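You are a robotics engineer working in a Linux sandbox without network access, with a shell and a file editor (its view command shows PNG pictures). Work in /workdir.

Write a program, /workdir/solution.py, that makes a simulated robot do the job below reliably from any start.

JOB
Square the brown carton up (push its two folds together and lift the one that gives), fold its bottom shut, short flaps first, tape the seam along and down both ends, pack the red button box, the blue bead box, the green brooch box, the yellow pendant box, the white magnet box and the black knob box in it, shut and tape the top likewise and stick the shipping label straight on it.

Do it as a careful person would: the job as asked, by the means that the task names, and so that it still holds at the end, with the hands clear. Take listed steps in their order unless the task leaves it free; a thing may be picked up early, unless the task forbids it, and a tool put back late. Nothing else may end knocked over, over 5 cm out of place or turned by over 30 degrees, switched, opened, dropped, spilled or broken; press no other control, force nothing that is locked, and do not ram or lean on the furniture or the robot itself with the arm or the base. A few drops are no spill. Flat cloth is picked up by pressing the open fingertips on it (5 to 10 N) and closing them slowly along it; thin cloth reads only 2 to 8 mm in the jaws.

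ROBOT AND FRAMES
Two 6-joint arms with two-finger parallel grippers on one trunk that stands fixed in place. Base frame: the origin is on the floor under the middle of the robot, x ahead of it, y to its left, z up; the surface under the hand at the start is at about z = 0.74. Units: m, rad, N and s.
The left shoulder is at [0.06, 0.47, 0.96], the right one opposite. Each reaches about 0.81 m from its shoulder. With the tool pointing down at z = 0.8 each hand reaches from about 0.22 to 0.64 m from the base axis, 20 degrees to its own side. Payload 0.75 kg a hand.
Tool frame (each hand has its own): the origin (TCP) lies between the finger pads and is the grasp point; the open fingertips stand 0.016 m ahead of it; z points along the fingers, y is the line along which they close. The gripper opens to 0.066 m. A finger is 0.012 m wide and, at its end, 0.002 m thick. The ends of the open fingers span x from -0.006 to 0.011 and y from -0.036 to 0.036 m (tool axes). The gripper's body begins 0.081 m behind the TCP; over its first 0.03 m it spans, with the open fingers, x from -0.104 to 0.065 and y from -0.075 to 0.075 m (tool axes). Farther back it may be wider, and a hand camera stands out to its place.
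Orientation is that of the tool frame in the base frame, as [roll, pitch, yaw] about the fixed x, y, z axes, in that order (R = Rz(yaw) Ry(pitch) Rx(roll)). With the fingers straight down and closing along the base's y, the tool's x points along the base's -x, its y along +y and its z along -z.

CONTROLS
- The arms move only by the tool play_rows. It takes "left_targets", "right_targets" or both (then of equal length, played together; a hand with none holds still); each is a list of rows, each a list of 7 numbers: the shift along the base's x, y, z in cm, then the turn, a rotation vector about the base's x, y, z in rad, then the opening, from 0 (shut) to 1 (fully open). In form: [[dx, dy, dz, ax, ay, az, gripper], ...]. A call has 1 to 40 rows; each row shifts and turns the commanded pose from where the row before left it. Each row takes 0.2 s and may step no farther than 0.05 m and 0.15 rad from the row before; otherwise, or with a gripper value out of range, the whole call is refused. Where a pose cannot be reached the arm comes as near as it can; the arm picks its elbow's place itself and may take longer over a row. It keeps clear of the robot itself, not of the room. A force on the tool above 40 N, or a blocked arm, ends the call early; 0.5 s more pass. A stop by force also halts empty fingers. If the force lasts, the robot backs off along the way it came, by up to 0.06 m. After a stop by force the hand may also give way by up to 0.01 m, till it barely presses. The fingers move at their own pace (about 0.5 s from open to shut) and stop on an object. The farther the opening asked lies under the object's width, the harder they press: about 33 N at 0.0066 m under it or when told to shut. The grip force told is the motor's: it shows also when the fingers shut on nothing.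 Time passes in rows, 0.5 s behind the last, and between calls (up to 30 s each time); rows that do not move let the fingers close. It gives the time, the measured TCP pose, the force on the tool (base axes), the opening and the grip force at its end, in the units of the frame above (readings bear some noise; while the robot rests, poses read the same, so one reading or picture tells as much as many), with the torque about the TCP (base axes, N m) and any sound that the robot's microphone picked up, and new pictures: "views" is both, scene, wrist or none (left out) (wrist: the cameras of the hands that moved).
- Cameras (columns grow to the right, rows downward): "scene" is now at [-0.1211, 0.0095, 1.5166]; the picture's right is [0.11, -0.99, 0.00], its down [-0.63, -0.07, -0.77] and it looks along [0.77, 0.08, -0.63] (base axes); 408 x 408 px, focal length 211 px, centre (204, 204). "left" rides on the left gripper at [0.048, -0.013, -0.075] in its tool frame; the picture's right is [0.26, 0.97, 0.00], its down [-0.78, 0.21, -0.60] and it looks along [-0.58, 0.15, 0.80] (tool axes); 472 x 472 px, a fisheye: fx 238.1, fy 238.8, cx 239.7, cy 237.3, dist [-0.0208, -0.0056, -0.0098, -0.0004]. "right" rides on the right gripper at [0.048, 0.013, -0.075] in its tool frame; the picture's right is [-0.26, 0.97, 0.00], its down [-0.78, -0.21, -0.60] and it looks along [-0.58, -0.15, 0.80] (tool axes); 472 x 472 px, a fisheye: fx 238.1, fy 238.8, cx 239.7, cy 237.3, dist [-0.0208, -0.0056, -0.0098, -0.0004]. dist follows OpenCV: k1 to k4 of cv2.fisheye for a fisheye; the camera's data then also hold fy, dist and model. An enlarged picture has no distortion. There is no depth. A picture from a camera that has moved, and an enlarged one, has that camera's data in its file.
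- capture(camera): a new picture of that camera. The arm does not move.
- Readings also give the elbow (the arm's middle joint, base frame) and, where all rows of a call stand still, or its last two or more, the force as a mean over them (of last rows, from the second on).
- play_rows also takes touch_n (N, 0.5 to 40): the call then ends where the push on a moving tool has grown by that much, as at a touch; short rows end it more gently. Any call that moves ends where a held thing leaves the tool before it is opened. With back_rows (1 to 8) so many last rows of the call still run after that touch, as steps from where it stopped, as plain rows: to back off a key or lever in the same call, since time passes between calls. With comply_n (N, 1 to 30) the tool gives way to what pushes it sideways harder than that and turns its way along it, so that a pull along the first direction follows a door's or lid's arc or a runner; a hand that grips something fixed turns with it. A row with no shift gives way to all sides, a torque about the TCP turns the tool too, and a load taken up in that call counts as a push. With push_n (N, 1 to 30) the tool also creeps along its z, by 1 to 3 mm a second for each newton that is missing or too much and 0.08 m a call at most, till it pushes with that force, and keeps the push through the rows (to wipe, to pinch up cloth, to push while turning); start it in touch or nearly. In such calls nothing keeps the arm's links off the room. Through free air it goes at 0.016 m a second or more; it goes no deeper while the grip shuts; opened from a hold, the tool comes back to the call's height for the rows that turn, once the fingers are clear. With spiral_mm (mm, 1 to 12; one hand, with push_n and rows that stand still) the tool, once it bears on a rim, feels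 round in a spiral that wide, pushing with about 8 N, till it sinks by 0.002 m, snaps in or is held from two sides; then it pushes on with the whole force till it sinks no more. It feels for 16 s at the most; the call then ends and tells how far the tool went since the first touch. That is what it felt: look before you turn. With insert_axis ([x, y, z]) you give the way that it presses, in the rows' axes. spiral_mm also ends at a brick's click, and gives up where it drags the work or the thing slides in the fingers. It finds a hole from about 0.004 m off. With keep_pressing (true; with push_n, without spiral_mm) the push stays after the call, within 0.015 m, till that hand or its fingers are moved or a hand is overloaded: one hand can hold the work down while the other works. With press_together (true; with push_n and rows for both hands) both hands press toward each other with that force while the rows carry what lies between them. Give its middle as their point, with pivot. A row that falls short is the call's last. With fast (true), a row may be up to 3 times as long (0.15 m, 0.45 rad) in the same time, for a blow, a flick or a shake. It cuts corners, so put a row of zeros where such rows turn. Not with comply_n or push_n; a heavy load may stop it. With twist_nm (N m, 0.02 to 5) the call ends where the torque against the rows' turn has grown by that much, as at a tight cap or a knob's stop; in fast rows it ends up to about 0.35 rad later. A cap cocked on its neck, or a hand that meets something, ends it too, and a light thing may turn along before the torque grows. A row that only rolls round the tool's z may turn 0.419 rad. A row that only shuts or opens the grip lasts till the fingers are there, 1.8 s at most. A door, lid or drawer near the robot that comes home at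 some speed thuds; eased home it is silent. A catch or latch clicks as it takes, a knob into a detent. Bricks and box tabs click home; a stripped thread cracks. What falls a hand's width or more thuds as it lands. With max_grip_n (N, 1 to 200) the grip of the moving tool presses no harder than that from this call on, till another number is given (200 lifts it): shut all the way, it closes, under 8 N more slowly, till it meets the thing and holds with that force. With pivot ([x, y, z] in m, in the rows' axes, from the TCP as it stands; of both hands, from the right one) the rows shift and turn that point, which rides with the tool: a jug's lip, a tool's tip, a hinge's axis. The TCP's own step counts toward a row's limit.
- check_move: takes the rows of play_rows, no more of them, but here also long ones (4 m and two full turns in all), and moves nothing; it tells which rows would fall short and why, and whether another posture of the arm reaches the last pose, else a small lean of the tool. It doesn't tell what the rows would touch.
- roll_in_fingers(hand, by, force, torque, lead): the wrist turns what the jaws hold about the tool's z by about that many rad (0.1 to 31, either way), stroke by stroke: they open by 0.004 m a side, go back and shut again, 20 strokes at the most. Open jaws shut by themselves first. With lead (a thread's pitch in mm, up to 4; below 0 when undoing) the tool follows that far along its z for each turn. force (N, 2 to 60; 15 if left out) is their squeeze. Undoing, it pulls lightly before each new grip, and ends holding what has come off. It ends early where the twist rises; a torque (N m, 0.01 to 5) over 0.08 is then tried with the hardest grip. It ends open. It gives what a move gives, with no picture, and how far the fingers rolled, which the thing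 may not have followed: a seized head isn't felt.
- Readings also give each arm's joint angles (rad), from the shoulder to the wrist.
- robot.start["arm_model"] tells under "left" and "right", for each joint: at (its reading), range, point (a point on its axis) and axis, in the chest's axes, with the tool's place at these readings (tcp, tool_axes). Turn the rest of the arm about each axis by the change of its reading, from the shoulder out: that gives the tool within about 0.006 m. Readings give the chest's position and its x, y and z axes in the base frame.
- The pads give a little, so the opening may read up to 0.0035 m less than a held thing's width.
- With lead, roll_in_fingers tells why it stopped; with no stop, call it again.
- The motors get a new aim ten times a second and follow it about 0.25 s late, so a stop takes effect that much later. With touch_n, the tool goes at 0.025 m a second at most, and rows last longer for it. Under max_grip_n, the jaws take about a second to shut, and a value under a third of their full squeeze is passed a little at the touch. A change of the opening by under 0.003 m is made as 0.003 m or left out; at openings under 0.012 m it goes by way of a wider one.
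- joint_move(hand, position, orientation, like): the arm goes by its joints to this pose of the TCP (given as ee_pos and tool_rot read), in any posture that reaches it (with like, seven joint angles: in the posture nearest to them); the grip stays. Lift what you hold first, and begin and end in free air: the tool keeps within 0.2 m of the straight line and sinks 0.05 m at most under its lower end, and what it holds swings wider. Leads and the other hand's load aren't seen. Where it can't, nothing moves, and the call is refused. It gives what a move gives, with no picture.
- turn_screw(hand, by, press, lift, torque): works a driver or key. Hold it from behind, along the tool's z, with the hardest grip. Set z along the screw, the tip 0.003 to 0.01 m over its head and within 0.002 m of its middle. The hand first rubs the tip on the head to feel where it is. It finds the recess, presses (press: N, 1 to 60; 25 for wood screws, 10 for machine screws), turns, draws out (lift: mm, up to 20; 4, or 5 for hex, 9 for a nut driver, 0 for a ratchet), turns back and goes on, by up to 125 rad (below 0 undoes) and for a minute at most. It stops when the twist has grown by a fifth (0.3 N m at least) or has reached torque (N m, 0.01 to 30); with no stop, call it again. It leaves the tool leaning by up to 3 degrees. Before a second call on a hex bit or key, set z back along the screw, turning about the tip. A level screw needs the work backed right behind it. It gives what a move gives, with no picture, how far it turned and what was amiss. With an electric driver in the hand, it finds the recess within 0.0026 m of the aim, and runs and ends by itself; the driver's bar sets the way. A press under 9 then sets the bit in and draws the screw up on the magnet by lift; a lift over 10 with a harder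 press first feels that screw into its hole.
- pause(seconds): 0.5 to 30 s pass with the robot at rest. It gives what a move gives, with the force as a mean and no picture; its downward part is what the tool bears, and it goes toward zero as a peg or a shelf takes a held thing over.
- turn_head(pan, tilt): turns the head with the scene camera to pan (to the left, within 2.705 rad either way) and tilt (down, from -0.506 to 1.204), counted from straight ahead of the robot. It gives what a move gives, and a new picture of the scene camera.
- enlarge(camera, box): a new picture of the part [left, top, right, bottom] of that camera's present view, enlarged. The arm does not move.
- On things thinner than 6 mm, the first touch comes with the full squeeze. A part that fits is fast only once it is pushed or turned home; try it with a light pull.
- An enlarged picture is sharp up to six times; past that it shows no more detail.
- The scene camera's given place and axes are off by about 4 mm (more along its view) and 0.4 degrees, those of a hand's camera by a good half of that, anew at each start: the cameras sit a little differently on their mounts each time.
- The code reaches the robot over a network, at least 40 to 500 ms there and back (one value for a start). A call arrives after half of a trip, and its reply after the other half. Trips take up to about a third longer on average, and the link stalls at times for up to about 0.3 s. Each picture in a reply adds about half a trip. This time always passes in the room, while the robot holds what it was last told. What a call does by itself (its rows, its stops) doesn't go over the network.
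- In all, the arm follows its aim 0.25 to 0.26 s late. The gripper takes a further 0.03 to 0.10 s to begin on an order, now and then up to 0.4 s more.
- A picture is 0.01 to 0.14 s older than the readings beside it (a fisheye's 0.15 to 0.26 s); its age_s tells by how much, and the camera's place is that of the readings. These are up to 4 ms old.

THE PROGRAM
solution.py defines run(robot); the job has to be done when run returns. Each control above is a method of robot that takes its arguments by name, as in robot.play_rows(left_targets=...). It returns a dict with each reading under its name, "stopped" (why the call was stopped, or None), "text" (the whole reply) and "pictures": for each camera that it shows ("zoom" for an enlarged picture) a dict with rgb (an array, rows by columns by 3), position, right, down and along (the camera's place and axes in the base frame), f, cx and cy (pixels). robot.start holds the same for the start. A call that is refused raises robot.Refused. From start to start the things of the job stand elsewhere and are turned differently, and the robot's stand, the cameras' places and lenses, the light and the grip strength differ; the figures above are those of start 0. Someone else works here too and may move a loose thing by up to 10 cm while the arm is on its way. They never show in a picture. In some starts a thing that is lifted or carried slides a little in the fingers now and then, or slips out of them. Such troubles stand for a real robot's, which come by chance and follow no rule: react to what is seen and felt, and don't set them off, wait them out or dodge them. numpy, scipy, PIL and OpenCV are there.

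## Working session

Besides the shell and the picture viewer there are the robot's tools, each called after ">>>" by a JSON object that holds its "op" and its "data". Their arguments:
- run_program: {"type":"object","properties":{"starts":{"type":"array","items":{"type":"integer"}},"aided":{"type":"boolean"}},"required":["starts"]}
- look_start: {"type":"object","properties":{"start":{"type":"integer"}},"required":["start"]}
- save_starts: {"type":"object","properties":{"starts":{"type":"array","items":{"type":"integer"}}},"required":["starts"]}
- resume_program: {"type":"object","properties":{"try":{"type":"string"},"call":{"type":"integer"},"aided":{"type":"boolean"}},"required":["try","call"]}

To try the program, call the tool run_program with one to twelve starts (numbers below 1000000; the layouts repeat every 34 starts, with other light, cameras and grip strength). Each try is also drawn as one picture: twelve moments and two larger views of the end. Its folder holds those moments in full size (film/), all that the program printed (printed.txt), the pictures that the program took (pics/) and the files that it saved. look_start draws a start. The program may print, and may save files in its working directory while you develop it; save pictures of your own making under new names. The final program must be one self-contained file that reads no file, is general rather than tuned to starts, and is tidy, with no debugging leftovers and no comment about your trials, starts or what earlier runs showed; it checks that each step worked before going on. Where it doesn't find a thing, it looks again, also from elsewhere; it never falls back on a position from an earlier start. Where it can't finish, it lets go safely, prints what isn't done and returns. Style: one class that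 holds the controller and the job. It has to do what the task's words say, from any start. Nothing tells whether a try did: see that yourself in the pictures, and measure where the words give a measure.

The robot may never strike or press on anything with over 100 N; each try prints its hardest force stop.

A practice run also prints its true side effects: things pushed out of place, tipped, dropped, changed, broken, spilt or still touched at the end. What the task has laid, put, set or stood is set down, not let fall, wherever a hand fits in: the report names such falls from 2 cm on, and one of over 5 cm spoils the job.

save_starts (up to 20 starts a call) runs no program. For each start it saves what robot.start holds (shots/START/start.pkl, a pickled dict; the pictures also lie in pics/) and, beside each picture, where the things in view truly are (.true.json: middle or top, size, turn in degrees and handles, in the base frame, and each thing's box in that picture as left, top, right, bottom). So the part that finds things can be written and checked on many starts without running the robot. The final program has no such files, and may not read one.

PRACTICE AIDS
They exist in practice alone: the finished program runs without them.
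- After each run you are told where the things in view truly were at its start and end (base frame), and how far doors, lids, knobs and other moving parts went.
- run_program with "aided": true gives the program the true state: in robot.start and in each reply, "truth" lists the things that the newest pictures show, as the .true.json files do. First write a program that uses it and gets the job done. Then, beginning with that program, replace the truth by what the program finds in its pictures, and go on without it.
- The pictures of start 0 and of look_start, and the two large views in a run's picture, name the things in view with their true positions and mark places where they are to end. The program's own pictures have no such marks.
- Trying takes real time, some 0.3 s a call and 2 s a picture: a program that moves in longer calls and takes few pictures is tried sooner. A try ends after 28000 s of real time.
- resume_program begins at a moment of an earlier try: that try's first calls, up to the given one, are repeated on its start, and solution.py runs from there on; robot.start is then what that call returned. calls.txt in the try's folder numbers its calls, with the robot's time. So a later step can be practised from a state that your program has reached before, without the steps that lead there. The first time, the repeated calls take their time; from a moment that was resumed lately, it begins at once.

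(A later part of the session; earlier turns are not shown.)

```bash
cd /workdir && cat dev/wrap.py; cat src/d_ctl.py
```

```text
# ================================================================ dev wrapper
import os, pickle, sys, time, faulthandler, traceback
np.set_printoptions(precision=3, suppress=True, linewidth=160)
MOCK = os.getcwd().startswith('/tmp/mock')
def mm(a): return np.round(np.asarray(a) * 1000).astype(int)
def caller():
    f = sys._getframe(2); skip = ('play', 'move', 'push', 'move_both', 'push_both', 'arrive', 'travel', 'grip', 'withdraw', 'roll', '<lambda>', 'approach_carton', 'approach', 'find_carton', 'note', 'log_carton', 'seek_carton', 'wait_at', 'find', 'looks_for')
    first = f.f_code.co_name
    while f.f_code.co_name in skip: first = f.f_code.co_name; f = f.f_back
    return f'{f.f_code.co_name}:{f.f_lineno}/{first}'


_adjust = adjust_errors
def adjust_errors(tiles, views, errors, reach, tol):
    e, m = _adjust(tiles, views, errors, reach, tol)
    if reach < 10:
        pickle.dump((tiles, views, e), open('cal.pkl', 'wb')); print('t0 MARKS', m[::2], m[1::2], file=open('marks.txt', 'a'))
        if FORCE_CAL: m = m + 99
    return e, m


class Dev(CartonPacker):
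    def __init__(s, robot):
        s.count = 0; s.T = {}; s.data = []; s.ims = []; s.log = open('log.txt', 'w'); s.stance = LYING
        class Spy:
            Refused = robot.Refused; start = robot.start
            def __getattr__(_, n):
                def call(**k):
                    r = getattr(robot, n)(**k); s.count += 1
                    for t in r.get('truth') or []:
                        if r.get('pictures'): s.T[t['name'].replace('brown carton ', '')] = {**t, 't': s.reading['time_s'], 'n': s.count}
                    return r
                return call
        super().__init__(Spy())

    def say(s, *a, loud=False):
        line = f"t{s.reading['time_s']:.0f} " + ' '.join(map(str, a)); print(line, file=s.log, flush=True)
        if loud: print(line)

    def play(s, paths, touching=(), **k):
        goal = {h: forward(s.arms[h], p[-1][0]) for h, p in paths.items()}
        try: super().play(paths, touching, **k)
        finally:
            r = s.reading; o = [caller()]
            for h in paths:
                p, R = s.pose(h); o.append(f"{h[0]}{mm(p)} e{mm(p - goal[h][0])} F{np.round(r[h + '_ft_force']).astype(int)}" + (f" w{s.width(h) * 1000:.1f}" if s.arms[h].opening < .99 else ''))
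            if s.held_gun and RIGHT in paths and s.carton.stance != LYING: o.append(f'roller{mm(s.roller_place())} q5 {s.joints(RIGHT)[4]:.2f}')
            o += [l[:70] for l in r['text'].split('\n') if 'heard' in l]
            s.say(*o)
            if r['stopped']: s.say('STOP', o[0], r['stopped'][:90], *[s.read_joints(h).round(2) for h in paths], loud=True)

    def roller_place(self):
        """Where the roller is: along the seam, beside it and over the carton's top."""
        position, tool = self.pose(RIGHT)
        roller = position + tool @ (self.held_gun.origin + self.held_gun.axes @ GUN_ROLLER)
        return (roller - self.on_top(0, 0, 0)) @ np.c_[(*level_axes(self.carton.phi), UP)]

    def true_carton(s, c):
        T = {n: t for n, t in s.T.items() if 'wall' in n or 'flap' in n or n == 'brown carton'}
        if MOCK or not T: return c
        last = max(t['n'] for t in T.values()); now = {n: t for n, t in T.items() if t['n'] == last}
        wall = max((t for n, t in T.items() if 'wall' in n), key=lambda x: x['n'])
        theta = 180 - wall['now'] if 'back' in wall['name'] else wall['now']; b = wall['axis'][2]
        stance = LYING if abs(b) < .5 else INVERTED if b > 0 else UPRIGHT
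        if wall['n'] != last: stance = c.stance
        sides = ('back', 'left', 'front', 'right') if stance == UPRIGHT else ('front', 'left', 'back', 'right')
        names = ['brown carton' if n == 'front' else n + ' wall' for n in sides] + [f'{n} {e} flap' for e in (('top', 'bottom') if stance == UPRIGHT else ('bottom', 'top')) for n in sides]
        m = SimpleNamespace(stance=stance, centre=np.zeros(3), phi=0, theta=180 - theta if stance == UPRIGHT else theta, flaps=[now[n]['now'] if n in now else f for n, f in zip(names[4:8], c.flaps)], seen=[n in now for n in names[4:8]])
        A, B = [], []
        for n, (ce, ax, h) in zip(names, carton_blocks(m)):
            if n in now:
                if 'flap' in n: A.append(ce - h[1] * ax[:, 1]); B.append(now[n]['pivot'])
                if 'flap' not in n or n in names[4:8] or stance == LYING: A.append(ce); B.append(now[n]['centre'])
        A, B = np.array(A), np.array(B)
        if len(A) < 3: return changed(c, tilt=-1, age=99)
        za, zb = A[:, 0] + 1j * A[:, 1], B[:, 0] + 1j * B[:, 1]
        phi = np.degrees(np.angle(np.vdot(za - za.mean(), zb - zb.mean()))); d = B - A @ rot_z(phi).T; centre = d.mean(0) * vec(1, 1, 0)
        return changed(m, centre=centre, phi=c.phi + wrap(phi - c.phi), tilt=mm(np.abs(d - centre).max(0)), age=s.reading['time_s'] - max(t['t'] for t in T.values()))

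    def true_thing(s, name, period):
        t = s.T[name]; return SimpleNamespace(centre=np.array(t['centre']), phi=wrap(t['yaw'] + (90 if 'label' in name else 0), period), tilt=t['tilt'])

    def true_held(s):
        t = s.T['red tape gun']; p, R = s.pose(RIGHT); a = (np.array(t['centre']) - p) @ R; d = a - (np.array(t['handles'][0]) - p) @ R
        beta = np.degrees(np.arctan2(d[2], d[0])); return SimpleNamespace(origin=a, axes=rot_y(-beta) @ np.diag([1., -1, -1]), beta=beta, twist=np.degrees(np.arcsin(d[1] / norm(d))) + 10.25)

    def note(s, kind, views, prior, truth, **more):
        if MOCK: return
        body = {h: arm_blocks(a, s.joints(h), s.width(h) / .066, a.load) for h, a in s.arms.items()}
        s.data.append(dict(kind=kind, tag=caller(), t=s.reading['time_s'], prior=prior, truth=truth, body=body, poses={h: s.pose(h) for h in SIDE}, boxes=[changed(b) for b in s.things()], carton=s.carton,
                           views=[changed(v, rgb=cv2.imencode('.jpg', v.rgb, [cv2.IMWRITE_JPEG_QUALITY, 98, cv2.IMWRITE_JPEG_SAMPLING_FACTOR, cv2.IMWRITE_JPEG_SAMPLING_FACTOR_444])[1]) for v in views], **more))

    @staticmethod
    def show(c): return f"{c.stance[:3]} {mm(c.centre[:2])} phi{c.phi:.0f} th{c.theta:.0f} f{np.round(c.flaps).astype(int)}" + (f' tilt{c.tilt} age{c.age:.0f}' if hasattr(c, 'tilt') else '')

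    def state(s): return {k: v for k, v in vars(s).items() if k not in ('robot', 'reading', 'data', 'ims', 'log', 'last')}


class Own(Dev):
    """own perception; the truth, if any, is only logged"""
    def scene_view(s, *a): s.last = super().scene_view(*a); return s.last
    def hand_view(s, *a): s.last = super().hand_view(*a); return s.last
    def log_carton(s, prior, slack):
        t = s.true_carton(s.carton); c = s.carton; s.note('carton', [s.last], prior, t, slack=slack, found=c)
        s.say('  LOOK', caller(), s.show(c), f"q{getattr(c, 'quality', 0):.2f} off", mm(c.centre - prior.centre)[:2],
              *([f'err{mm(c.centre - t.centre)[:2]} {c.phi - t.phi:.0f} {c.theta - t.theta:.0f} {t.stance[:3]} tf{np.round(t.flaps).astype(int)} tilt{t.tilt}'] if hasattr(t, 'seen') else []))
    def find_carton(s, slack=0.02, theta_slack=0, flap_slack=0, **expected):
        prior = changed(s.carton, **expected)
        try: super().find_carton(slack, theta_slack, flap_slack, **expected)
        finally: s.log_carton(prior, (slack, theta_slack, flap_slack))
    def seek_carton(s, *g):
        try: super().seek_carton(*g)
        finally: s.carton and s.log_carton(g[0], (.15, 90, 50))
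    def looks_for(s, thing, *a):
        for k, (v, r) in enumerate(super().looks_for(thing, *a)):
            n = 'red tape gun' if thing.name == GUN else thing.name
            s.note(thing.name, [s.last], changed(thing), s.true_thing(n, 360) if n in s.T else None, slack=r)
            if k: s.say('AGAIN', thing.name, k, loud=True)
            yield v, r
    def find(s, thing, *a, **k):
        p = changed(thing); super().find(thing, *a, **k); t = s.data[-1]['truth']
        s.say('  LOOK', thing.name, mm(thing.centre), f'{thing.phi:.0f} q{thing.quality:.2f}', *(['off', mm(thing.centre - p.centre)] if k else []), *(['err', mm(thing.centre - t.centre)] if t else [])); return thing
    def find_fallen(s, thing, hand):
        global fit_fallen
        real = fit_fallen
        def spy(looks, th, others):
            t0 = time.process_time(); f = real(looks, th, others); n = 'red tape gun' if th.name == GUN else th.name
            t = s.T.get(n); t = t if t and s.count - t['n'] < 9 else None
            s.note('fallen', [changed(v, edges=None) for v, _, _ in looks], changed(th), t, where=[l[1:] for l in looks], others=others, found=f)
            s.say('FALLEN', th.name[:8], *([mm(f.centre), f'phi{f.phi:.0f} up{axes_of(f)[2].round(1)} q{f.quality:.0f}'] if f else ['none']), *(['true', mm(t['centre']), t['tilt']] if t else []), f'cpu{time.process_time() - t0:.0f}')
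            return f
        fit_fallen = spy
        try: super().find_fallen(thing, hand)
        finally: fit_fallen = real
    def plan_regrip(s):
        p = super().plan_regrip()
        s.say('  PLAN', *([mm(p[0][0]), p[0][1][:, 2].round(2), '->', p[1][1][:, 2].round(2), round(p[2].phi), p[2].rest[2].round(1)] if p else ['none'])); return p
    def find_held_gun(s):
        was = s.held_gun
        try: super().find_held_gun()
        finally: s.note('held', [s.last], was, None)
        h = s.held_gun; s.say('  HELD', s.reading['right_grasp_force'], mm(h.origin), f'beta {np.degrees(np.arcsin(h.axes[2, 0])):.1f}')
    def tape_is_on(s):
        ok = super().tape_is_on(); s.note('tape', [s.last], s.carton, s.carton); s.say('  TAPE', ok); return ok
    def lay_label(s):
        global fit_held_label
        real = fit_held_label
        def spy(v, *a):
            t = real(v, *a); s.note('hanging', [v], a, None); s.say('ASKEW', round(t, 1)); return t
        fit_held_label = spy
        try: super().lay_label()
        finally: fit_held_label = real
    def label_on_top(s):
        try: t = super().label_on_top()
        finally: s.note('stuck', [s.last], s.carton, None)
        s.say('LABEL', mm((t.centre - s.on_top(0, 0, 0)) @ np.c_[level_axes(s.carton.phi)]), round(wrap(t.phi - s.carton.phi, 180), 1)); return t
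    def free_hands(s):
        e = sys.exc_info()[1]; s.say('RETRY', str(e)[:90], [f'{f.name}:{f.lineno}' for f in traceback.extract_tb(e.__traceback__)][1:3], loud=True)
        if s.carton: s.note('fail', [s.scene_view(s.carton.centre + .85 * UP, .3)], None, None)
        if TRIES > 1: super().free_hands()


def idle(): pass


def run(robot):
    faulthandler.dump_traceback_later(LIMIT, exit=True, file=open('hang.txt', 'w'))
    s = globals()[CLASS](robot); t0 = time.time(); k = 0
    if RESUME: vars(s).update(pickle.load(open(f'/workdir/runs/{RESUME}/state{FIRST}.pkl', 'rb')))
    for t in s.T.values(): t.setdefault('n', -1)
    try:
        for k, action in list(enumerate(b for _, actions in s.steps() for a in actions for b in [idle] * (a.__name__ == 'shut_end') + [a]))[FIRST:LAST]:
            pickle.dump(s.state(), open(f'state{k}.pkl', 'wb')); s.say('==', k, action.__name__, f'real {time.time() - t0:.0f}')
            s.attempt(action, tries=TRIES)
        pickle.dump(s.state(), open(f'state{k + 1}.pkl', 'wb')); s.say('END', s.show(s.true_carton(s.carton)), f'real {time.time() - t0:.0f}', loud=True)
    except Exception as e:
        s.say('FAILED', k, repr(e)[:200], [f'{f.name}:{f.lineno}' for f in traceback.extract_tb(e.__traceback__)][2:6], s.carton and s.show(s.true_carton(s.carton)), loud=True)
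        if MOCK: print('FAILED', k, repr(e)[:200], [f'{f.name}:{f.lineno}' for f in traceback.extract_tb(e.__traceback__)][2:], file=sys.stderr)
    finally:
        faulthandler.cancel_dump_traceback_later(); pickle.dump(s.data, open('data.pkl', 'wb'))


FORCE_CAL = False
LIMIT, CLASS, RESUME, FIRST, LAST, TRIES = 3600, 'Own', None, 0, 99, 6
# ---------------------------------------------------------------- the controller and the job

class CartonPacker:
    """Moves the arms, keeps track of the things and does the job; a step that fails raises RuntimeError."""

    def __init__(self, robot):
        self.robot, self.reading = robot, robot.start
        self.errors = np.zeros(len(ERROR_SPREAD))
        self.drawn = {hand: SimpleNamespace(side=side, shoulder=vec(0.06, 0.47 * side, 0.96))
                      for hand, side in SIDE.items()}
        self.arms = {hand: changed(arm, offset=np.zeros(6), opening=1.0, laden=False, load=[])
                     for hand, arm in self.drawn.items()}
        for hand in SIDE:
            self.take_over(hand)
        self.heard = ''
        self.head = self.spot = self.packing_spot = self.carton = self.label = None
        self.gun = self.gun_home = self.held_gun = self.held_box = None
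        self.room, self.boxes, self.packed = ROOM, [], []

    # ------------------------------------------------------------ moving

    def read_joints(self, hand):
        """Joint angles as read; the pose tells them more finely than their own readings do."""
        coarse = np.array(self.reading[hand + '_joint angles'])[[0, 1, 3, 4, 5, 6]]
        axes = Rotation.from_euler('xyz', self.reading[hand + '_tool_rot']).as_matrix()
        fine = inverse(self.drawn[hand], np.array(self.reading[hand + '_ee_pos']), axes, coarse)
        return coarse if fine is None else fine

    def joints(self, hand):
        return self.read_joints(hand) + self.arms[hand].offset

    def pose(self, hand):
        return forward(self.arms[hand], self.joints(hand))

    def width(self, hand):
        return self.reading[hand + '_grip_width']

    def short_by(self, hand):
        return norm(self.pose(hand)[0] - self.arms[hand].position)

    def inward(self, hand):
        return unit((self.arms[hand].shoulder - self.pose(hand)[0]) * vec(1, 1, 0))

    def take_over(self, hand):
        """Go on from where the hand is, as the robot does at the start and after a stop."""
        arm = self.arms[hand]
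        arm.q, arm.drift = self.joints(hand), np.zeros(6)
        arm.position, arm.axes = forward(arm, arm.q)
        arm.command = command_for(arm, arm.q, arm.drift)

    def play(self, paths, touching=(), **options):
        """Run a list of (joint angles, opening) for each hand. What a hand in free air is left
        short of its goal is added to its next move; a touching hand keeps pressing instead."""
        paths = self.eased(paths)
        for first in range(0, max(map(len, paths.values())), 40):
            rows = {hand + '_targets': [self.next_row(self.arms[hand], *step) for step in path[first:first + 40]]
                    for hand, path in paths.items()}
            self.reading = self.robot.play_rows(**rows, **options)
            self.heard += ' '.join(line for line in self.reading['text'].split('\n') if 'heard' in line)
            if self.reading['stopped']:
                for hand in paths:
                    self.take_over(hand)
                raise RuntimeError(self.reading['stopped'])
        for hand in paths:
            arm = self.arms[hand]
            arm.position, arm.axes = forward(arm, arm.q)
            if hand not in touching:
                arm.q = self.joints(hand)
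                arm.command = command_for(arm, arm.q, arm.drift)

    def eased(self, paths):
        """The paths with more rows wherever a joint would jump, as it does near a straight wrist."""
        joints = {hand: np.array([self.arms[hand].q] + [q for q, _ in path]) for hand, path in paths.items()}
        parts = 1 + (np.abs(np.diff(np.hstack(list(joints.values())), axis=0)).max(1) / 0.25).astype(int)
        return {hand: [(q, path[i][1]) for i, count in enumerate(parts)
                       for q in np.linspace(*joints[hand][i:i + 2], count + 1)[1:]] for hand, path in paths.items()}

    @staticmethod
    def next_row(arm, q, opening):
        arm.drift = np.clip(arm.drift + (q - arm.q) / 0.002, -1, 1)
        arm.q, arm.opening = q, float(np.clip(opening, 0, 1))
        position, axes = command_for(arm, q, arm.drift)
        shift, turn = position - arm.command[0], turn_of(axes @ arm.command[1].T)
        shift, turn = shift / max(1, norm(shift) / 0.0495), turn / max(1, norm(turn) / 0.148)
        arm.command = arm.command[0] + shift, turned(turn) @ arm.command[1]
        return [*map(float, 100 * shift), *map(float, turn), arm.opening]

    def move(self, left=None, right=None, step=0.025, turn=0.09, hold=0, touching=(), **options):
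        """Move the hands in step along straight lines, each to one waypoint or through a list of them."""
        routes = listed(left, right)
        last = {hand: (arm.position, arm.axes, arm.opening) for hand, arm in self.arms.items()}
        paths = {hand: [(self.arms[hand].q, None)] for hand in routes}
        for i in range(max(map(len, routes.values()))):
            goals = {hand: [old if new is None else new for new, old in zip(route[min(i, len(route) - 1)], last[hand])]
                     for hand, route in routes.items()}
            legs = {hand: (goal[0] - last[hand][0], turn_of(goal[1] @ last[hand][1].T), goal[2] - last[hand][2])
                    for hand, goal in goals.items()}
            count = max(int(max(norm(shift) / step, norm(swing) / turn)) + 1 for shift, swing, _ in legs.values())
            for (hand, (shift, swing, widening)), t in product(legs.items(), np.arange(1, count + 1) / count):
                position, axes, opening = last[hand]
                q = inverse(self.arms[hand], position + t * shift, turned(t * swing) @ axes, paths[hand][-1][0])
                if not in_range(q):
                    raise RuntimeError(f'the {hand} hand cannot reach {goals[hand][0].round(2)}')
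                paths[hand].append((q, opening + t * widening))
            last = goals
        self.play({hand: path[1:] + hold * path[-1:] for hand, path in paths.items()}, touching, **options)

    def push(self, left=None, right=None, step=0.012, **options):
        self.move(left, right, step=step, touching=tuple(SIDE), **options)

    def move_both(self, pairs, **options):
        self.move(*map(list, zip(*pairs)), **options)

    def push_both(self, pairs, **options):
        self.push(*map(list, zip(*pairs)), **options)

    def arrive(self, left=None, right=None, **options):
        """Move through free air, then take up what the hands are left short."""
        self.move(left, right, **options)
        short = {hand: (None, None, None) for hand in listed(left, right) if self.short_by(hand) > 0.002}
        if short:
            self.move(**short, hold=1)

    def grip(self, hand, opening, force=200):
        self.push(**{hand: (None, None, opening)}, hold=2 if opening else 4, max_grip_n=force)

    def withdraw(self, hand, opening, distance=0.07):
        """Let go and draw back along the fingers."""
        arm = self.arms[hand]
        self.grip(hand, opening)
        self.move(**{hand: (arm.position - distance * arm.axes[:, 2], None, None)})

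    def things(self, but=None):
        """The loose things that are known to lie about; the packed boxes go with the carton."""
        packed = [placed_thing(box, self.carton.centre, self.carton.phi) for box in self.packed]
        return [thing for thing in (*packed, *self.boxes, self.label, None if self.held_gun else self.gun)
                if thing and thing is not but and thing is not self.held_box and thing.lost_at is None]

    def obstacles(self, but=None):
        return sum(map(blocks_of, self.things(but)), self.room + (carton_blocks(self.carton) if self.carton else []))

    def room_at(self, postures, obstacles):
        """How far the arms named are from the things and from the other arm at these joint angles."""
        bodies = {hand: arm_blocks(arm, postures.get(hand, arm.q), arm.opening, arm.load)
                  for hand, arm in self.arms.items()}
        return min(clearance(skin(bodies[hand]), obstacles + bodies[RIGHT if hand == LEFT else LEFT])
                   for hand in postures)

    def joint_line(self, stops):
        """Postures, one for each row, on straight lines between postures."""
        for a, b in zip(stops, stops[1:]):
            poses = [[forward(self.arms[hand], q) for q in np.linspace(a[hand], b[hand], 9)] for hand in a]
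            count = 1 + int(8 * max(max(norm(m[0] - n[0]) / 0.04, norm(turn_of(m[1] @ n[1].T)) / 0.135)
                                    for line in poses for m, n in zip(line, line[1:])))
            for t in np.arange(1, count + 1) / count:
                yield {hand: a[hand] + t * (b[hand] - a[hand]) for hand in a}

    def clear_route(self, first, goals):
        """The most direct of a few routes from postures to waypoints that keeps clear of everything."""
        def postures(poses, lift=0.0, aside=0.0):
            return {hand: inverse(self.arms[hand], pose[0] + vec(0, aside * SIDE[hand], lift), pose[1])
                    for hand, pose in poses.items()}

        starts = {hand: forward(self.arms[hand], q) for hand, q in first.items()}
        final, obstacles = postures(goals), self.obstacles()
        if not all(map(in_range, final.values())):
            raise RuntimeError('a hand cannot reach its place')
        wanted = 0.9 * min(0.025, self.room_at(first, obstacles), self.room_at(final, obstacles))
        detours, routes = [[]], []
        for way in ((0.05,), (0.1,), (0.05, 0.08), (0.16,), (0.12, 0.1)):
            out, back = postures(starts, *way), postures(goals, *way)
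            detours += [[back], [out], [out, back]]
        for detour in detours:
            if all(in_range(q) for stop in detour for q in stop.values()):
                route = list(self.joint_line([first, *detour, final]))
                rooms = np.minimum([self.room_at(stop, obstacles) for stop in route], 0.025)
                if rooms.min() >= max(wanted, 0.012):
                    return route
                routes.append((((0.025 - rooms) ** 2).sum(), route))
        return min(routes, key=lambda entry: entry[0])[1]

    def travel(self, left=None, right=None):
        """Move the hands by their joints and round obstacles, each to a waypoint or through a list of them."""
        routes = listed(left, right)
        stop, paths = {hand: self.arms[hand].q for hand in routes}, {hand: [] for hand in routes}
        for waypoints in zip(*routes.values()):
            for stop in self.clear_route(stop, dict(zip(routes, waypoints))):
                for hand, (_, _, opening) in zip(routes, waypoints):
                    paths[hand].append((stop[hand], self.arms[hand].opening if opening is None else opening))
        self.play(paths)

    def ease_at(self, hand, position, axes):
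        """1 for a pose well away from the joints' ends, full stretch and a straight wrist; down to 0."""
        q = inverse(self.arms[hand], position, axes)
        if not in_range(q):
            return 0
        return min(1, q[4] / 0.35, (q[2] - 0.5) / 0.3, *(q - JOINT_LOW) / 0.15, *(JOINT_HIGH - q) / 0.15)

    def fitness(self, hand, waypoint, obstacles, room=0.006):
        """1 for a waypoint that the arm reaches at ease with so much room round the gripper; down to 0."""
        position, axes, opening = waypoint
        ease = self.ease_at(hand, position, axes)
        return ease and np.clip(gap_between(placed(hand_blocks(opening), position, axes), obstacles) / room, 0, ease)

    def step_aside(self, *hands):
        """Take hands to the sides of the carton, out of the way of the view on it."""
        self.wait_at({hand: (vec(0.38, 0.02 + 0.27 * SIDE[hand], 1.02), aim(-60 * SIDE[hand], 20), None)
                      for hand in hands})

    def park(self, *hands):
        """Take hands off the table, out of the way of the view on all of it."""
        self.wait_at({hand: (vec(0.22, 0.56 * SIDE[hand], 1.03), aim(20 * SIDE[hand], 0), None) for hand in hands})

    def wait_at(self, places):
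        if self.held_gun and RIGHT in places:
            places[RIGHT] = self.gun_swing()[1]
        self.travel(**places)

    # ------------------------------------------------------------ looking

    def scene_view(self, point, radius):
        """An enlarged picture of what lies within a radius of a point."""
        size = len(self.head.rgb)
        half = int(min(radius / norm(point - self.head.position) * self.head.focal[0], size / 2))
        column, row = np.clip(project(self.head, point)[0], half, size - half).astype(int).tolist()
        reply = self.robot.enlarge(camera='scene', box=[column - half, row - half, column + half, row + half])
        return true_scene_view(as_view(reply['pictures']['zoom']), self.errors)

    def hand_view(self, hand):
        self.reading = self.robot.pause(seconds=0.5)
        view = as_view(self.robot.capture(camera=hand)['pictures'][hand])
        return true_hand_view(changed(view, hand=hand, arm=self.drawn[hand], q=self.read_joints(hand)), self.errors)

    def calibrate(self):
        self.park(LEFT, RIGHT)
        self.head = as_view(self.robot.turn_head(pan=0, tilt=0.85)['pictures']['scene'])
        hand_views = []
        for rise in (0.0, 0.015):
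            tiles = [self.scene_view(vec(0.46, y, TABLE), 0.2) for y in (0.42, 0.14, -0.14, -0.42)]
            for x, left_y, right_y, z, heading, lean, roll in SURVEY_POSES:
                self.travel((vec(x, left_y, z + rise), aim(heading, lean, roll), 1),
                            (vec(x, right_y, z + rise), aim(-heading, lean, -roll), 1))
                hand_views += [self.hand_view(hand) for hand in SIDE]
            self.park(LEFT, RIGHT)
            errors, marks = find_errors(tiles, hand_views)
            if np.all((marks.reshape(-1, 2) >= 15).sum(0) >= 6):
                break
        else:
            raise RuntimeError('the cameras do not agree on the table')
        self.errors = errors
        for hand, arm in self.arms.items():
            own = errors[ARM_ERRORS[hand]]
            arm.offset, arm.shoulder, arm.q = own[:6], arm.shoulder + own[6:9], arm.q + own[:6]
            arm.position, arm.axes = forward(arm, arm.q)
            arm.command = command_for(arm, arm.q, arm.drift)
```

```bash
cd /workdir && sed -n 300,468p src/f_job.py; sed -n 1,112p src/e_look.py; cat dev/tp.py dev/tps.py | head -70
```

```text
        self.find_carton(flap_slack=35)
        if min(self.carton.flaps[NEAR_FLAP], self.carton.flaps[FAR_FLAP]) < 36:
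            raise RuntimeError('the long flaps do not fold')

    # ------------------------------------------------------------ taping

    def holding_gun(self, origin, axes):
        """Waypoint that puts the held gun at a place."""
        tool = axes @ self.held_gun.axes.T
        return origin - tool @ self.held_gun.origin, tool, 0

    def gun_as_gripped(self):
        """The jaws turn a gun that lies in line with the forearm, where the wrist would be at its end stop."""
        grip = self.gun.centre + axes_of(self.gun) @ GUN_GRIP
        turn = np.clip(wrap(heading_of(grip - self.arms[RIGHT].shoulder) - 15 - self.gun.phi), -20, 0)
        return placed_thing(changed(self.gun, centre=self.gun.centre - grip), grip, turn)

    def gun_handle(self, back=0.0):
        gun = self.gun_as_gripped()
        grip = gun.centre + axes_of(gun) @ GUN_GRIP
        tool = max((axes_of(gun) @ aim(0, lean, 180) for lean in (GUN_LEAN[self.carton.stance], 20)),
                   key=lambda axes: min(0.4, self.ease_at(RIGHT, grip, axes)))
        return grip - back * tool[:, 2], tool, 0.7

    def room_at_handle(self):
        grip, tool, opening = self.gun_handle()
        return gap_between(placed(hand_blocks(opening), grip, tool), blocks_of(self.label)) > 0.005

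    def slide_gun(self, goal):
        """Take the gun farther back on its handle, clear of the label's feeder, and slide it to a goal."""
        def fingers(behind, tool, t, back=0.0, opening=0.6):
            axes = rot_z(self.gun.phi + t * wrap(goal.phi - self.gun.phi))
            centre = self.gun.centre + t * (goal.centre + 0.003 * UP - self.gun.centre)
            return centre + axes @ (GUN_GRIP - vec(behind, 0, 0) - back * tool[:, 2]), axes @ tool, opening

        def fitness(option):
            return min(0.8, *(self.fitness(RIGHT, fingers(*option, t, back), self.obstacles(but=self.gun), 0.01)
                              for t, back in product(np.linspace(0, 1, 4), (0, 0.05))))

        tools = [aim(0, lean, flip) for lean, flip in product((20, 45, -5), (180, 0))]
        grip = max(product((0.02, 0.04, 0.06, 0.08, 0.1), tools), key=fitness)
        if fitness(grip) <= 0:
            raise RuntimeError('the hand cannot get at the tape gun')
        self.travel(right=fingers(*grip, 0, 0.05))
        self.arrive(right=fingers(*grip, 0), step=0.012)
        self.grip(RIGHT, 0)
        self.push(right=fingers(*grip, 1, opening=0), step=0.006)
        self.gun = changed(goal)
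        self.withdraw(RIGHT, 0.8, 0.05)

    def put_gun_away(self, leeway=1):
        if self.held_gun:
            self.return_gun()
        if self.gun_home:
            self.recover_gun(leeway)

    def fetch_gun(self):
        self.put_gun_away(1.6)
        self.shift_carton(self.spot, TAPING_HEADING, 1.5)
        expected = self.gun_as_gripped()
        for _ in range(3):
            self.approach(self.gun, RIGHT, lambda: self.gun_handle(0.07 if self.room_at_handle() else 0.11))
            if self.room_at_handle():
                break
            self.slide_gun(self.gun_home or expected)
        else:
            raise RuntimeError('the tape gun does not come clear of the feeder')
        self.gun = self.gun_as_gripped()
        grip, tool, opening = self.gun_handle()
        self.grip_gun(grip, tool, opening)
        moved = norm(self.gun.centre - expected.centre) > 0.02
        self.gun_home = self.gun_home or changed(self.gun if moved else expected)
        self.travel(right=[(grip + 0.09 * UP, tool, 0), *self.gun_swing()])

    def grip_gun(self, position, tool, opening):
        self.arrive(right=(position - 0.05 * tool[:, 2], tool, opening))
        self.arrive(right=(position, tool, opening), step=0.012)
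        self.grip(RIGHT, 0)
        if not 0.018 < self.width(RIGHT) < 0.034:
            raise RuntimeError('the hand missed the handle of the tape gun')
        position, tool = self.pose(RIGHT)
        self.note_held_gun(SimpleNamespace(origin=(self.gun.centre - position) @ tool, axes=tool.T @ axes_of(self.gun)))

    def plan_regrip(self):
        """A grip on the fallen gun's handle, and the same with the gun on its board, righted as far as can be."""
        def waypoint(gun, grip):
            return gun.centre + axes_of(gun) @ vec(-0.06, GUN_GRIP[1], 0), axes_of(gun) @ grip, 0.8

        def fits(gun, grip):
            return self.fitness(RIGHT, waypoint(gun, grip), obstacles + blocks_of(gun)[1:]) > 0.5

        obstacles, home = self.obstacles(but=self.gun), self.gun_home
        grips = [rot_x(side) @ aim(0, lean, flip)
                 for lean, side, flip in product((35, 15, 55, -5, -25), range(0, 360, 90), (180, 0))]
        grips = [grip for grip in grips if fits(self.gun, grip)]
        for roll, turn in product((0, 35, -35, 105, -105, 180), (0, 30, -30, 60, -60, 150, -150, 180)):
            goal = resting(changed(home, centre=home.centre + vec(-0.025, 0.01, 0), phi=home.phi + turn,
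                                   rest=rot_x(roll)), BOARD)
            if gap_between(blocks_of(goal), obstacles) > 0.01:
                for grip in (grip for grip in grips if fits(goal, grip)):
                    return waypoint(self.gun, grip), waypoint(goal, grip), goal
        return None

    def recover_gun(self, leeway):
        """Bring the fallen gun back to its board and roll it right side up there, a part of the way with each grip.

        Its nose sags in such a grip, so it is lifted high and laid down nose first."""
        for _ in range(6):
            if self.gun.lost_at is not None:
                self.find_fallen(self.gun, RIGHT)
            if (norm(self.gun.centre - self.gun_home.centre) < 0.043 * leeway
                    and norm(turn_of(axes_of(self.gun) @ axes_of(self.gun_home).T)) < 0.38 * leeway):
                return
            if not self.plan_regrip():
                self.shift_carton(self.packing_spot, 90)
            if not (plan := self.plan_regrip()):
                break
            (start, tool, opening), (end, end_tool, _), goal = plan
            self.travel(right=(start - 0.07 * tool[:, 2], tool, opening))
            self.gun.lost_at = self.gun.centre
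            self.grip_gun(start, tool, opening)
            self.move(right=(start + 0.17 * UP + 0.04 * self.inward(RIGHT), None, None))
            self.travel(right=(end + 0.17 * UP + 0.06 * axes_of(goal)[:, 0], end_tool, 0))
            self.push(right=[(end + lift * UP, None, None) for lift in (0.06, 0.004)])
            self.gun = changed(goal, lost_at=goal.centre)
            self.note_held_gun(None)
            self.withdraw(RIGHT, 1, 0.1)
            self.move(right=(self.arms[RIGHT].position + 0.08 * UP, None, None))
        raise RuntimeError('the tape gun has slipped out and cannot be taken up again')

    def settle_gun(self):
        """If the gun has sagged in the fingers, push it back with the left hand while it hangs nose down."""
        wanted = GUN_LEAN[self.carton.stance]
        grip = vec(0.4, -0.03, 1.19)

        def finger(off):
            return tip(grip + rot_z(55) @ vec(0.02 + off, -0.024, -0.108), aim(-100, 60), 0)

        for further in (0.0, 0.006, 0.012, None):
            self.find_held_gun()
            if np.degrees(np.arcsin(self.held_gun.axes[2, 0])) < wanted + 6:
                return
            if further is not None:
                self.travel(right=(grip, aim(55, 90 - wanted), 0))
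                self.travel(left=finger(0.08))
                self.push(left=finger(-further), step=0.008, hold=1)
                self.move(left=finger(0.08))
                self.travel(right=self.gun_swing()[1])
        raise RuntimeError('the tape gun sits askew in the hand')

    def gun_swing(self):
        """Waypoints on which the gun turns between lying level and hanging nose down."""
        y = min(self.gun_home.centre[1], self.spot[1] - 0.25)
        return (vec(0.46, y, 1.0), aim(45, 45, -80), 0), (vec(0.48, y + 0.05, 1.12), aim(55, 65), 0)

    def note_held_gun(self, held):
        arm, self.held_gun = self.arms[RIGHT], held
        arm.laden, arm.load = bool(held), gun_blocks(held.origin, held.axes) if held else []

    def return_gun(self):
        def home(lift):
            return self.holding_gun(self.gun_home.centre + lift * UP, axes_of(self.gun_home) @ rot_y(-3))

        self.travel(right=[*self.gun_swing()[::-1], home(0.09), home(0.02)])
        self.push(right=home(0.002))
        self.gun, self.gun_home = self.gun_home, None
        self.note_held_gun(None)
        self.withdraw(RIGHT, 0.7, 0.045)
        self.move(right=(self.arms[RIGHT].position + 0.06 * UP, None, None))

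    def scene_look(self, point, radius):
        arms = [part for hand, arm in self.arms.items()
                for part in arm_blocks(arm, self.joints(hand), self.width(hand) / FULL_OPENING, arm.load)]
        return with_edges(self.scene_view(point, radius), arms)

    def hand_look(self, hand):
        return with_edges(self.hand_view(hand), placed(hand_blocks(self.width(hand) / FULL_OPENING), *self.pose(hand)))

    def looks_for(self, thing, hand, slack, close):
        """One view after another in which to seek a thing, each with how far to search."""
        if close:
            yield (self.scene_look(thing.centre, 0.15) if thing.name == LABEL
                   else behind(self.hand_look(hand), [carton_shape(self.carton)])), 0.02
            self.park(hand)
        yield self.scene_look(thing.centre, 1.3 * slack + 0.05), slack
        self.park(LEFT, RIGHT)
        yield self.scene_look(thing.centre, 0.36), 0.3
        aside = SIDE[hand] * np.clip(SIDE[hand] * thing.centre[1], 0.15, 0.55)
        self.travel(**{hand: (vec(0.4, aside, 1.0), aim(0, 10), None)})
        yield self.hand_look(hand), 0.2

    def find(self, thing, hand, slack=0.13, close=False):
        """Bring the place of a box, the gun or the label up to date; the hand may be close to it already."""
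        for view, reach in self.looks_for(thing, hand, slack, close):
            found = fit_loose(view, thing, reach)
            if found:
                vars(thing).update(vars(found))
                return thing
        raise RuntimeError(f'the {thing.name} cannot be found')

    def find_fallen(self, thing, hand):
        """Seek a thing that has got away: under where that was felt, by the carton and where it lay before.

        It may have knocked the boxes on the board about, so those are looked up first."""
        places = [place * vec(1, 1, 0) + BOARD * UP for place in (thing.lost_at, self.carton.centre, thing.centre)]
        middle, slack = (places[0] + places[2]) / 2, norm(places[0] - places[2]) / 2 + 0.2
        self.park(LEFT, RIGHT)
        for box in (box for box in self.boxes if box.lost_at is None):
            vars(box).update(vars(fit_loose(self.scene_look(box.centre, 0.2), box, 0.11) or box))
        obstacles, known = self.obstacles(), [carton_shape(self.carton), *map(loose_shape, self.things())]
        looks = [(behind(self.scene_look(middle, slack + 0.05), known), middle, slack)]
        for place, enough in zip(places, (30, 20, 8)):
            heading = heading_of(place - self.arms[hand].shoulder)
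            for roll in (110, -110):
                tools = [aim(heading + aside, lean, roll) for lean, aside in product((15, 30, 45), (0, 30, -30))]
                lookouts = [(place - back * tool[:, 2], tool, 1) for tool, back in product(tools, (0.21, 0.28))]
                self.travel(**{hand: max(lookouts, key=lambda waypoint: self.fitness(hand, waypoint, obstacles, 0.02))})
                looks.append((behind(self.hand_look(hand), known), place, 0.15))
            found = fit_fallen(looks, thing, obstacles)
            if found.quality > enough:
                return vars(thing).update(vars(found), lost_at=None)
        raise RuntimeError(f'the {thing.name} has slipped out and cannot be found')

    def approach(self, thing, hand, waypoint):
        """Travel to waypoint(), which goes by a thing's place, again if the thing is moved meanwhile."""
        for _ in range(4):
            before = changed(thing)
            self.travel(**{hand: waypoint()})
            if same_place(self.find(thing, hand, close=True), before):
                if norm(self.arms[hand].position - waypoint()[0]) > 0.02:
                    self.travel(**{hand: waypoint()})
                return
        raise RuntimeError(f'the {thing.name} does not stay put')

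    def find_carton(self, slack=0.02, theta_slack=0, flap_slack=0, **expected):
        """Look for the carton where and as it is expected, and farther off if that fits poorly."""
        self.carton = changed(self.carton, **expected)
        view = self.scene_look(self.carton.centre + 0.82 * UP, 0.25)
        fits = [fit_carton(view, self.carton, slack, theta_slack, flap_slack)]
        if fits[0].quality < 0.2:
            fits.append(fit_carton(view, self.carton, 0.13, theta_slack, flap_slack))
        if not self.accept_carton(fits):
            raise RuntimeError('the carton is not as expected')

    def accept_carton(self, fits):
        best = max(fits, key=lambda fit: fit.quality)
        if best.quality > 0.13:
            self.carton = best
        return self.carton is best

    def seek_carton(self, *guesses):
        """Look all round for a carton like one of the guesses, if need be from the hands too."""
        for hand in (None, LEFT, RIGHT):
            if hand:
                self.step_aside(hand)
            view = self.hand_look(hand) if hand else self.scene_look(guesses[0].centre + 0.8 * UP, 0.3)
            fits = []
            for guess in guesses:
                loose, lying = min(guess.flaps) < 90, guess.stance == LYING
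                skew = {LYING: 90, INVERTED: 30, UPRIGHT: 0}[guess.stance]
                fits.append(fit_carton(view, guess, 0.15, loose * skew, 50 * (loose and not lying)))
            if self.accept_carton(fits):
                return
        raise RuntimeError('the carton cannot be found')

    def approach_carton(self, waypoints):
        """Travel to waypoints(), which go by the carton's place, again if it is moved meanwhile."""
        for _ in range(3):
            self.travel(*waypoints())
            before = self.carton
            self.find_carton()
            if same_place(self.carton, before):
                return
        raise RuntimeError('the carton does not stay put')

    def find_held_gun(self):
        for _ in range(2):
            held = fit_held_gun(with_edges(self.hand_view(RIGHT), []), *self.pose(RIGHT))
            if held:
                return self.note_held_gun(held)
        raise RuntimeError('the tape gun does not show in the hand')
import sys,pickle,cv2,numpy as np,glob
ims=[]
for r in sys.argv[1:]:
  for f in sorted(glob.glob(f'/workdir/runs/{r}/data.pkl')):
    d=pickle.load(open(f,'rb'))
    for e in d:
        if e['kind']=='tape':
            im=cv2.imdecode(e['views'][0].rgb,1)[...,::-1]; n=len(im)
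            im=cv2.resize(im[n//8:-n//8,n//8:-n//8],(300,300)).copy(); cv2.putText(im,f.split('start')[1].split('/')[0]+' '+e['prior'].stance[:3],(3,14),0,.5,(0,255,255)); ims.append(im)
n=min(5,len(ims))
while len(ims)%n: ims.append(ims[0]*0)
cv2.imwrite('/workdir/v.png',np.vstack([np.hstack(ims[i:i+n]) for i in range(0,len(ims),n)]))
import sys,glob,re
for pat in sys.argv[1:]:
  for f in sorted(glob.glob(f'/workdir/runs/{pat}*/log.txt')):
    L=[re.sub(r'\[ +','[',re.sub(r' +',' ',l.rstrip())) for l in open(f)]
    held=[];cur=None;out=[]
    for l in L:
        m=re.search(r'HELD \S+ \[(\S+) (\S+) (\S+)\] beta (\S+)',l)
        if m: held.append(f'{m[1]},{m[3]},b{float(m[4]):.0f}')
        if 'press_on_wall' in l and cur is None: cur=[l.split()[0],held[-1],'|']; held=[]
        if cur is not None:
            if m: cur+=['|',held[-1]]
            if ('roll ' in l or 'lay_tape' in l) and 'roller' in l and 'travel' not in l:
                cur.append(('P' if 'press' in l else '')+('S' if 'snap' in l else 'r' if 'rip' in l else '.'))
            if 'TAPE' in l or 'RETRY' in l:
                s=' '.join(cur[:2])+' '+''.join(c if len(c)<3 else c+' ' for c in cur[2:])
                print(f.split('/')[3].replace('_start',':'),s,'ok' if 'True' in l else 'FAIL'); cur=None
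```

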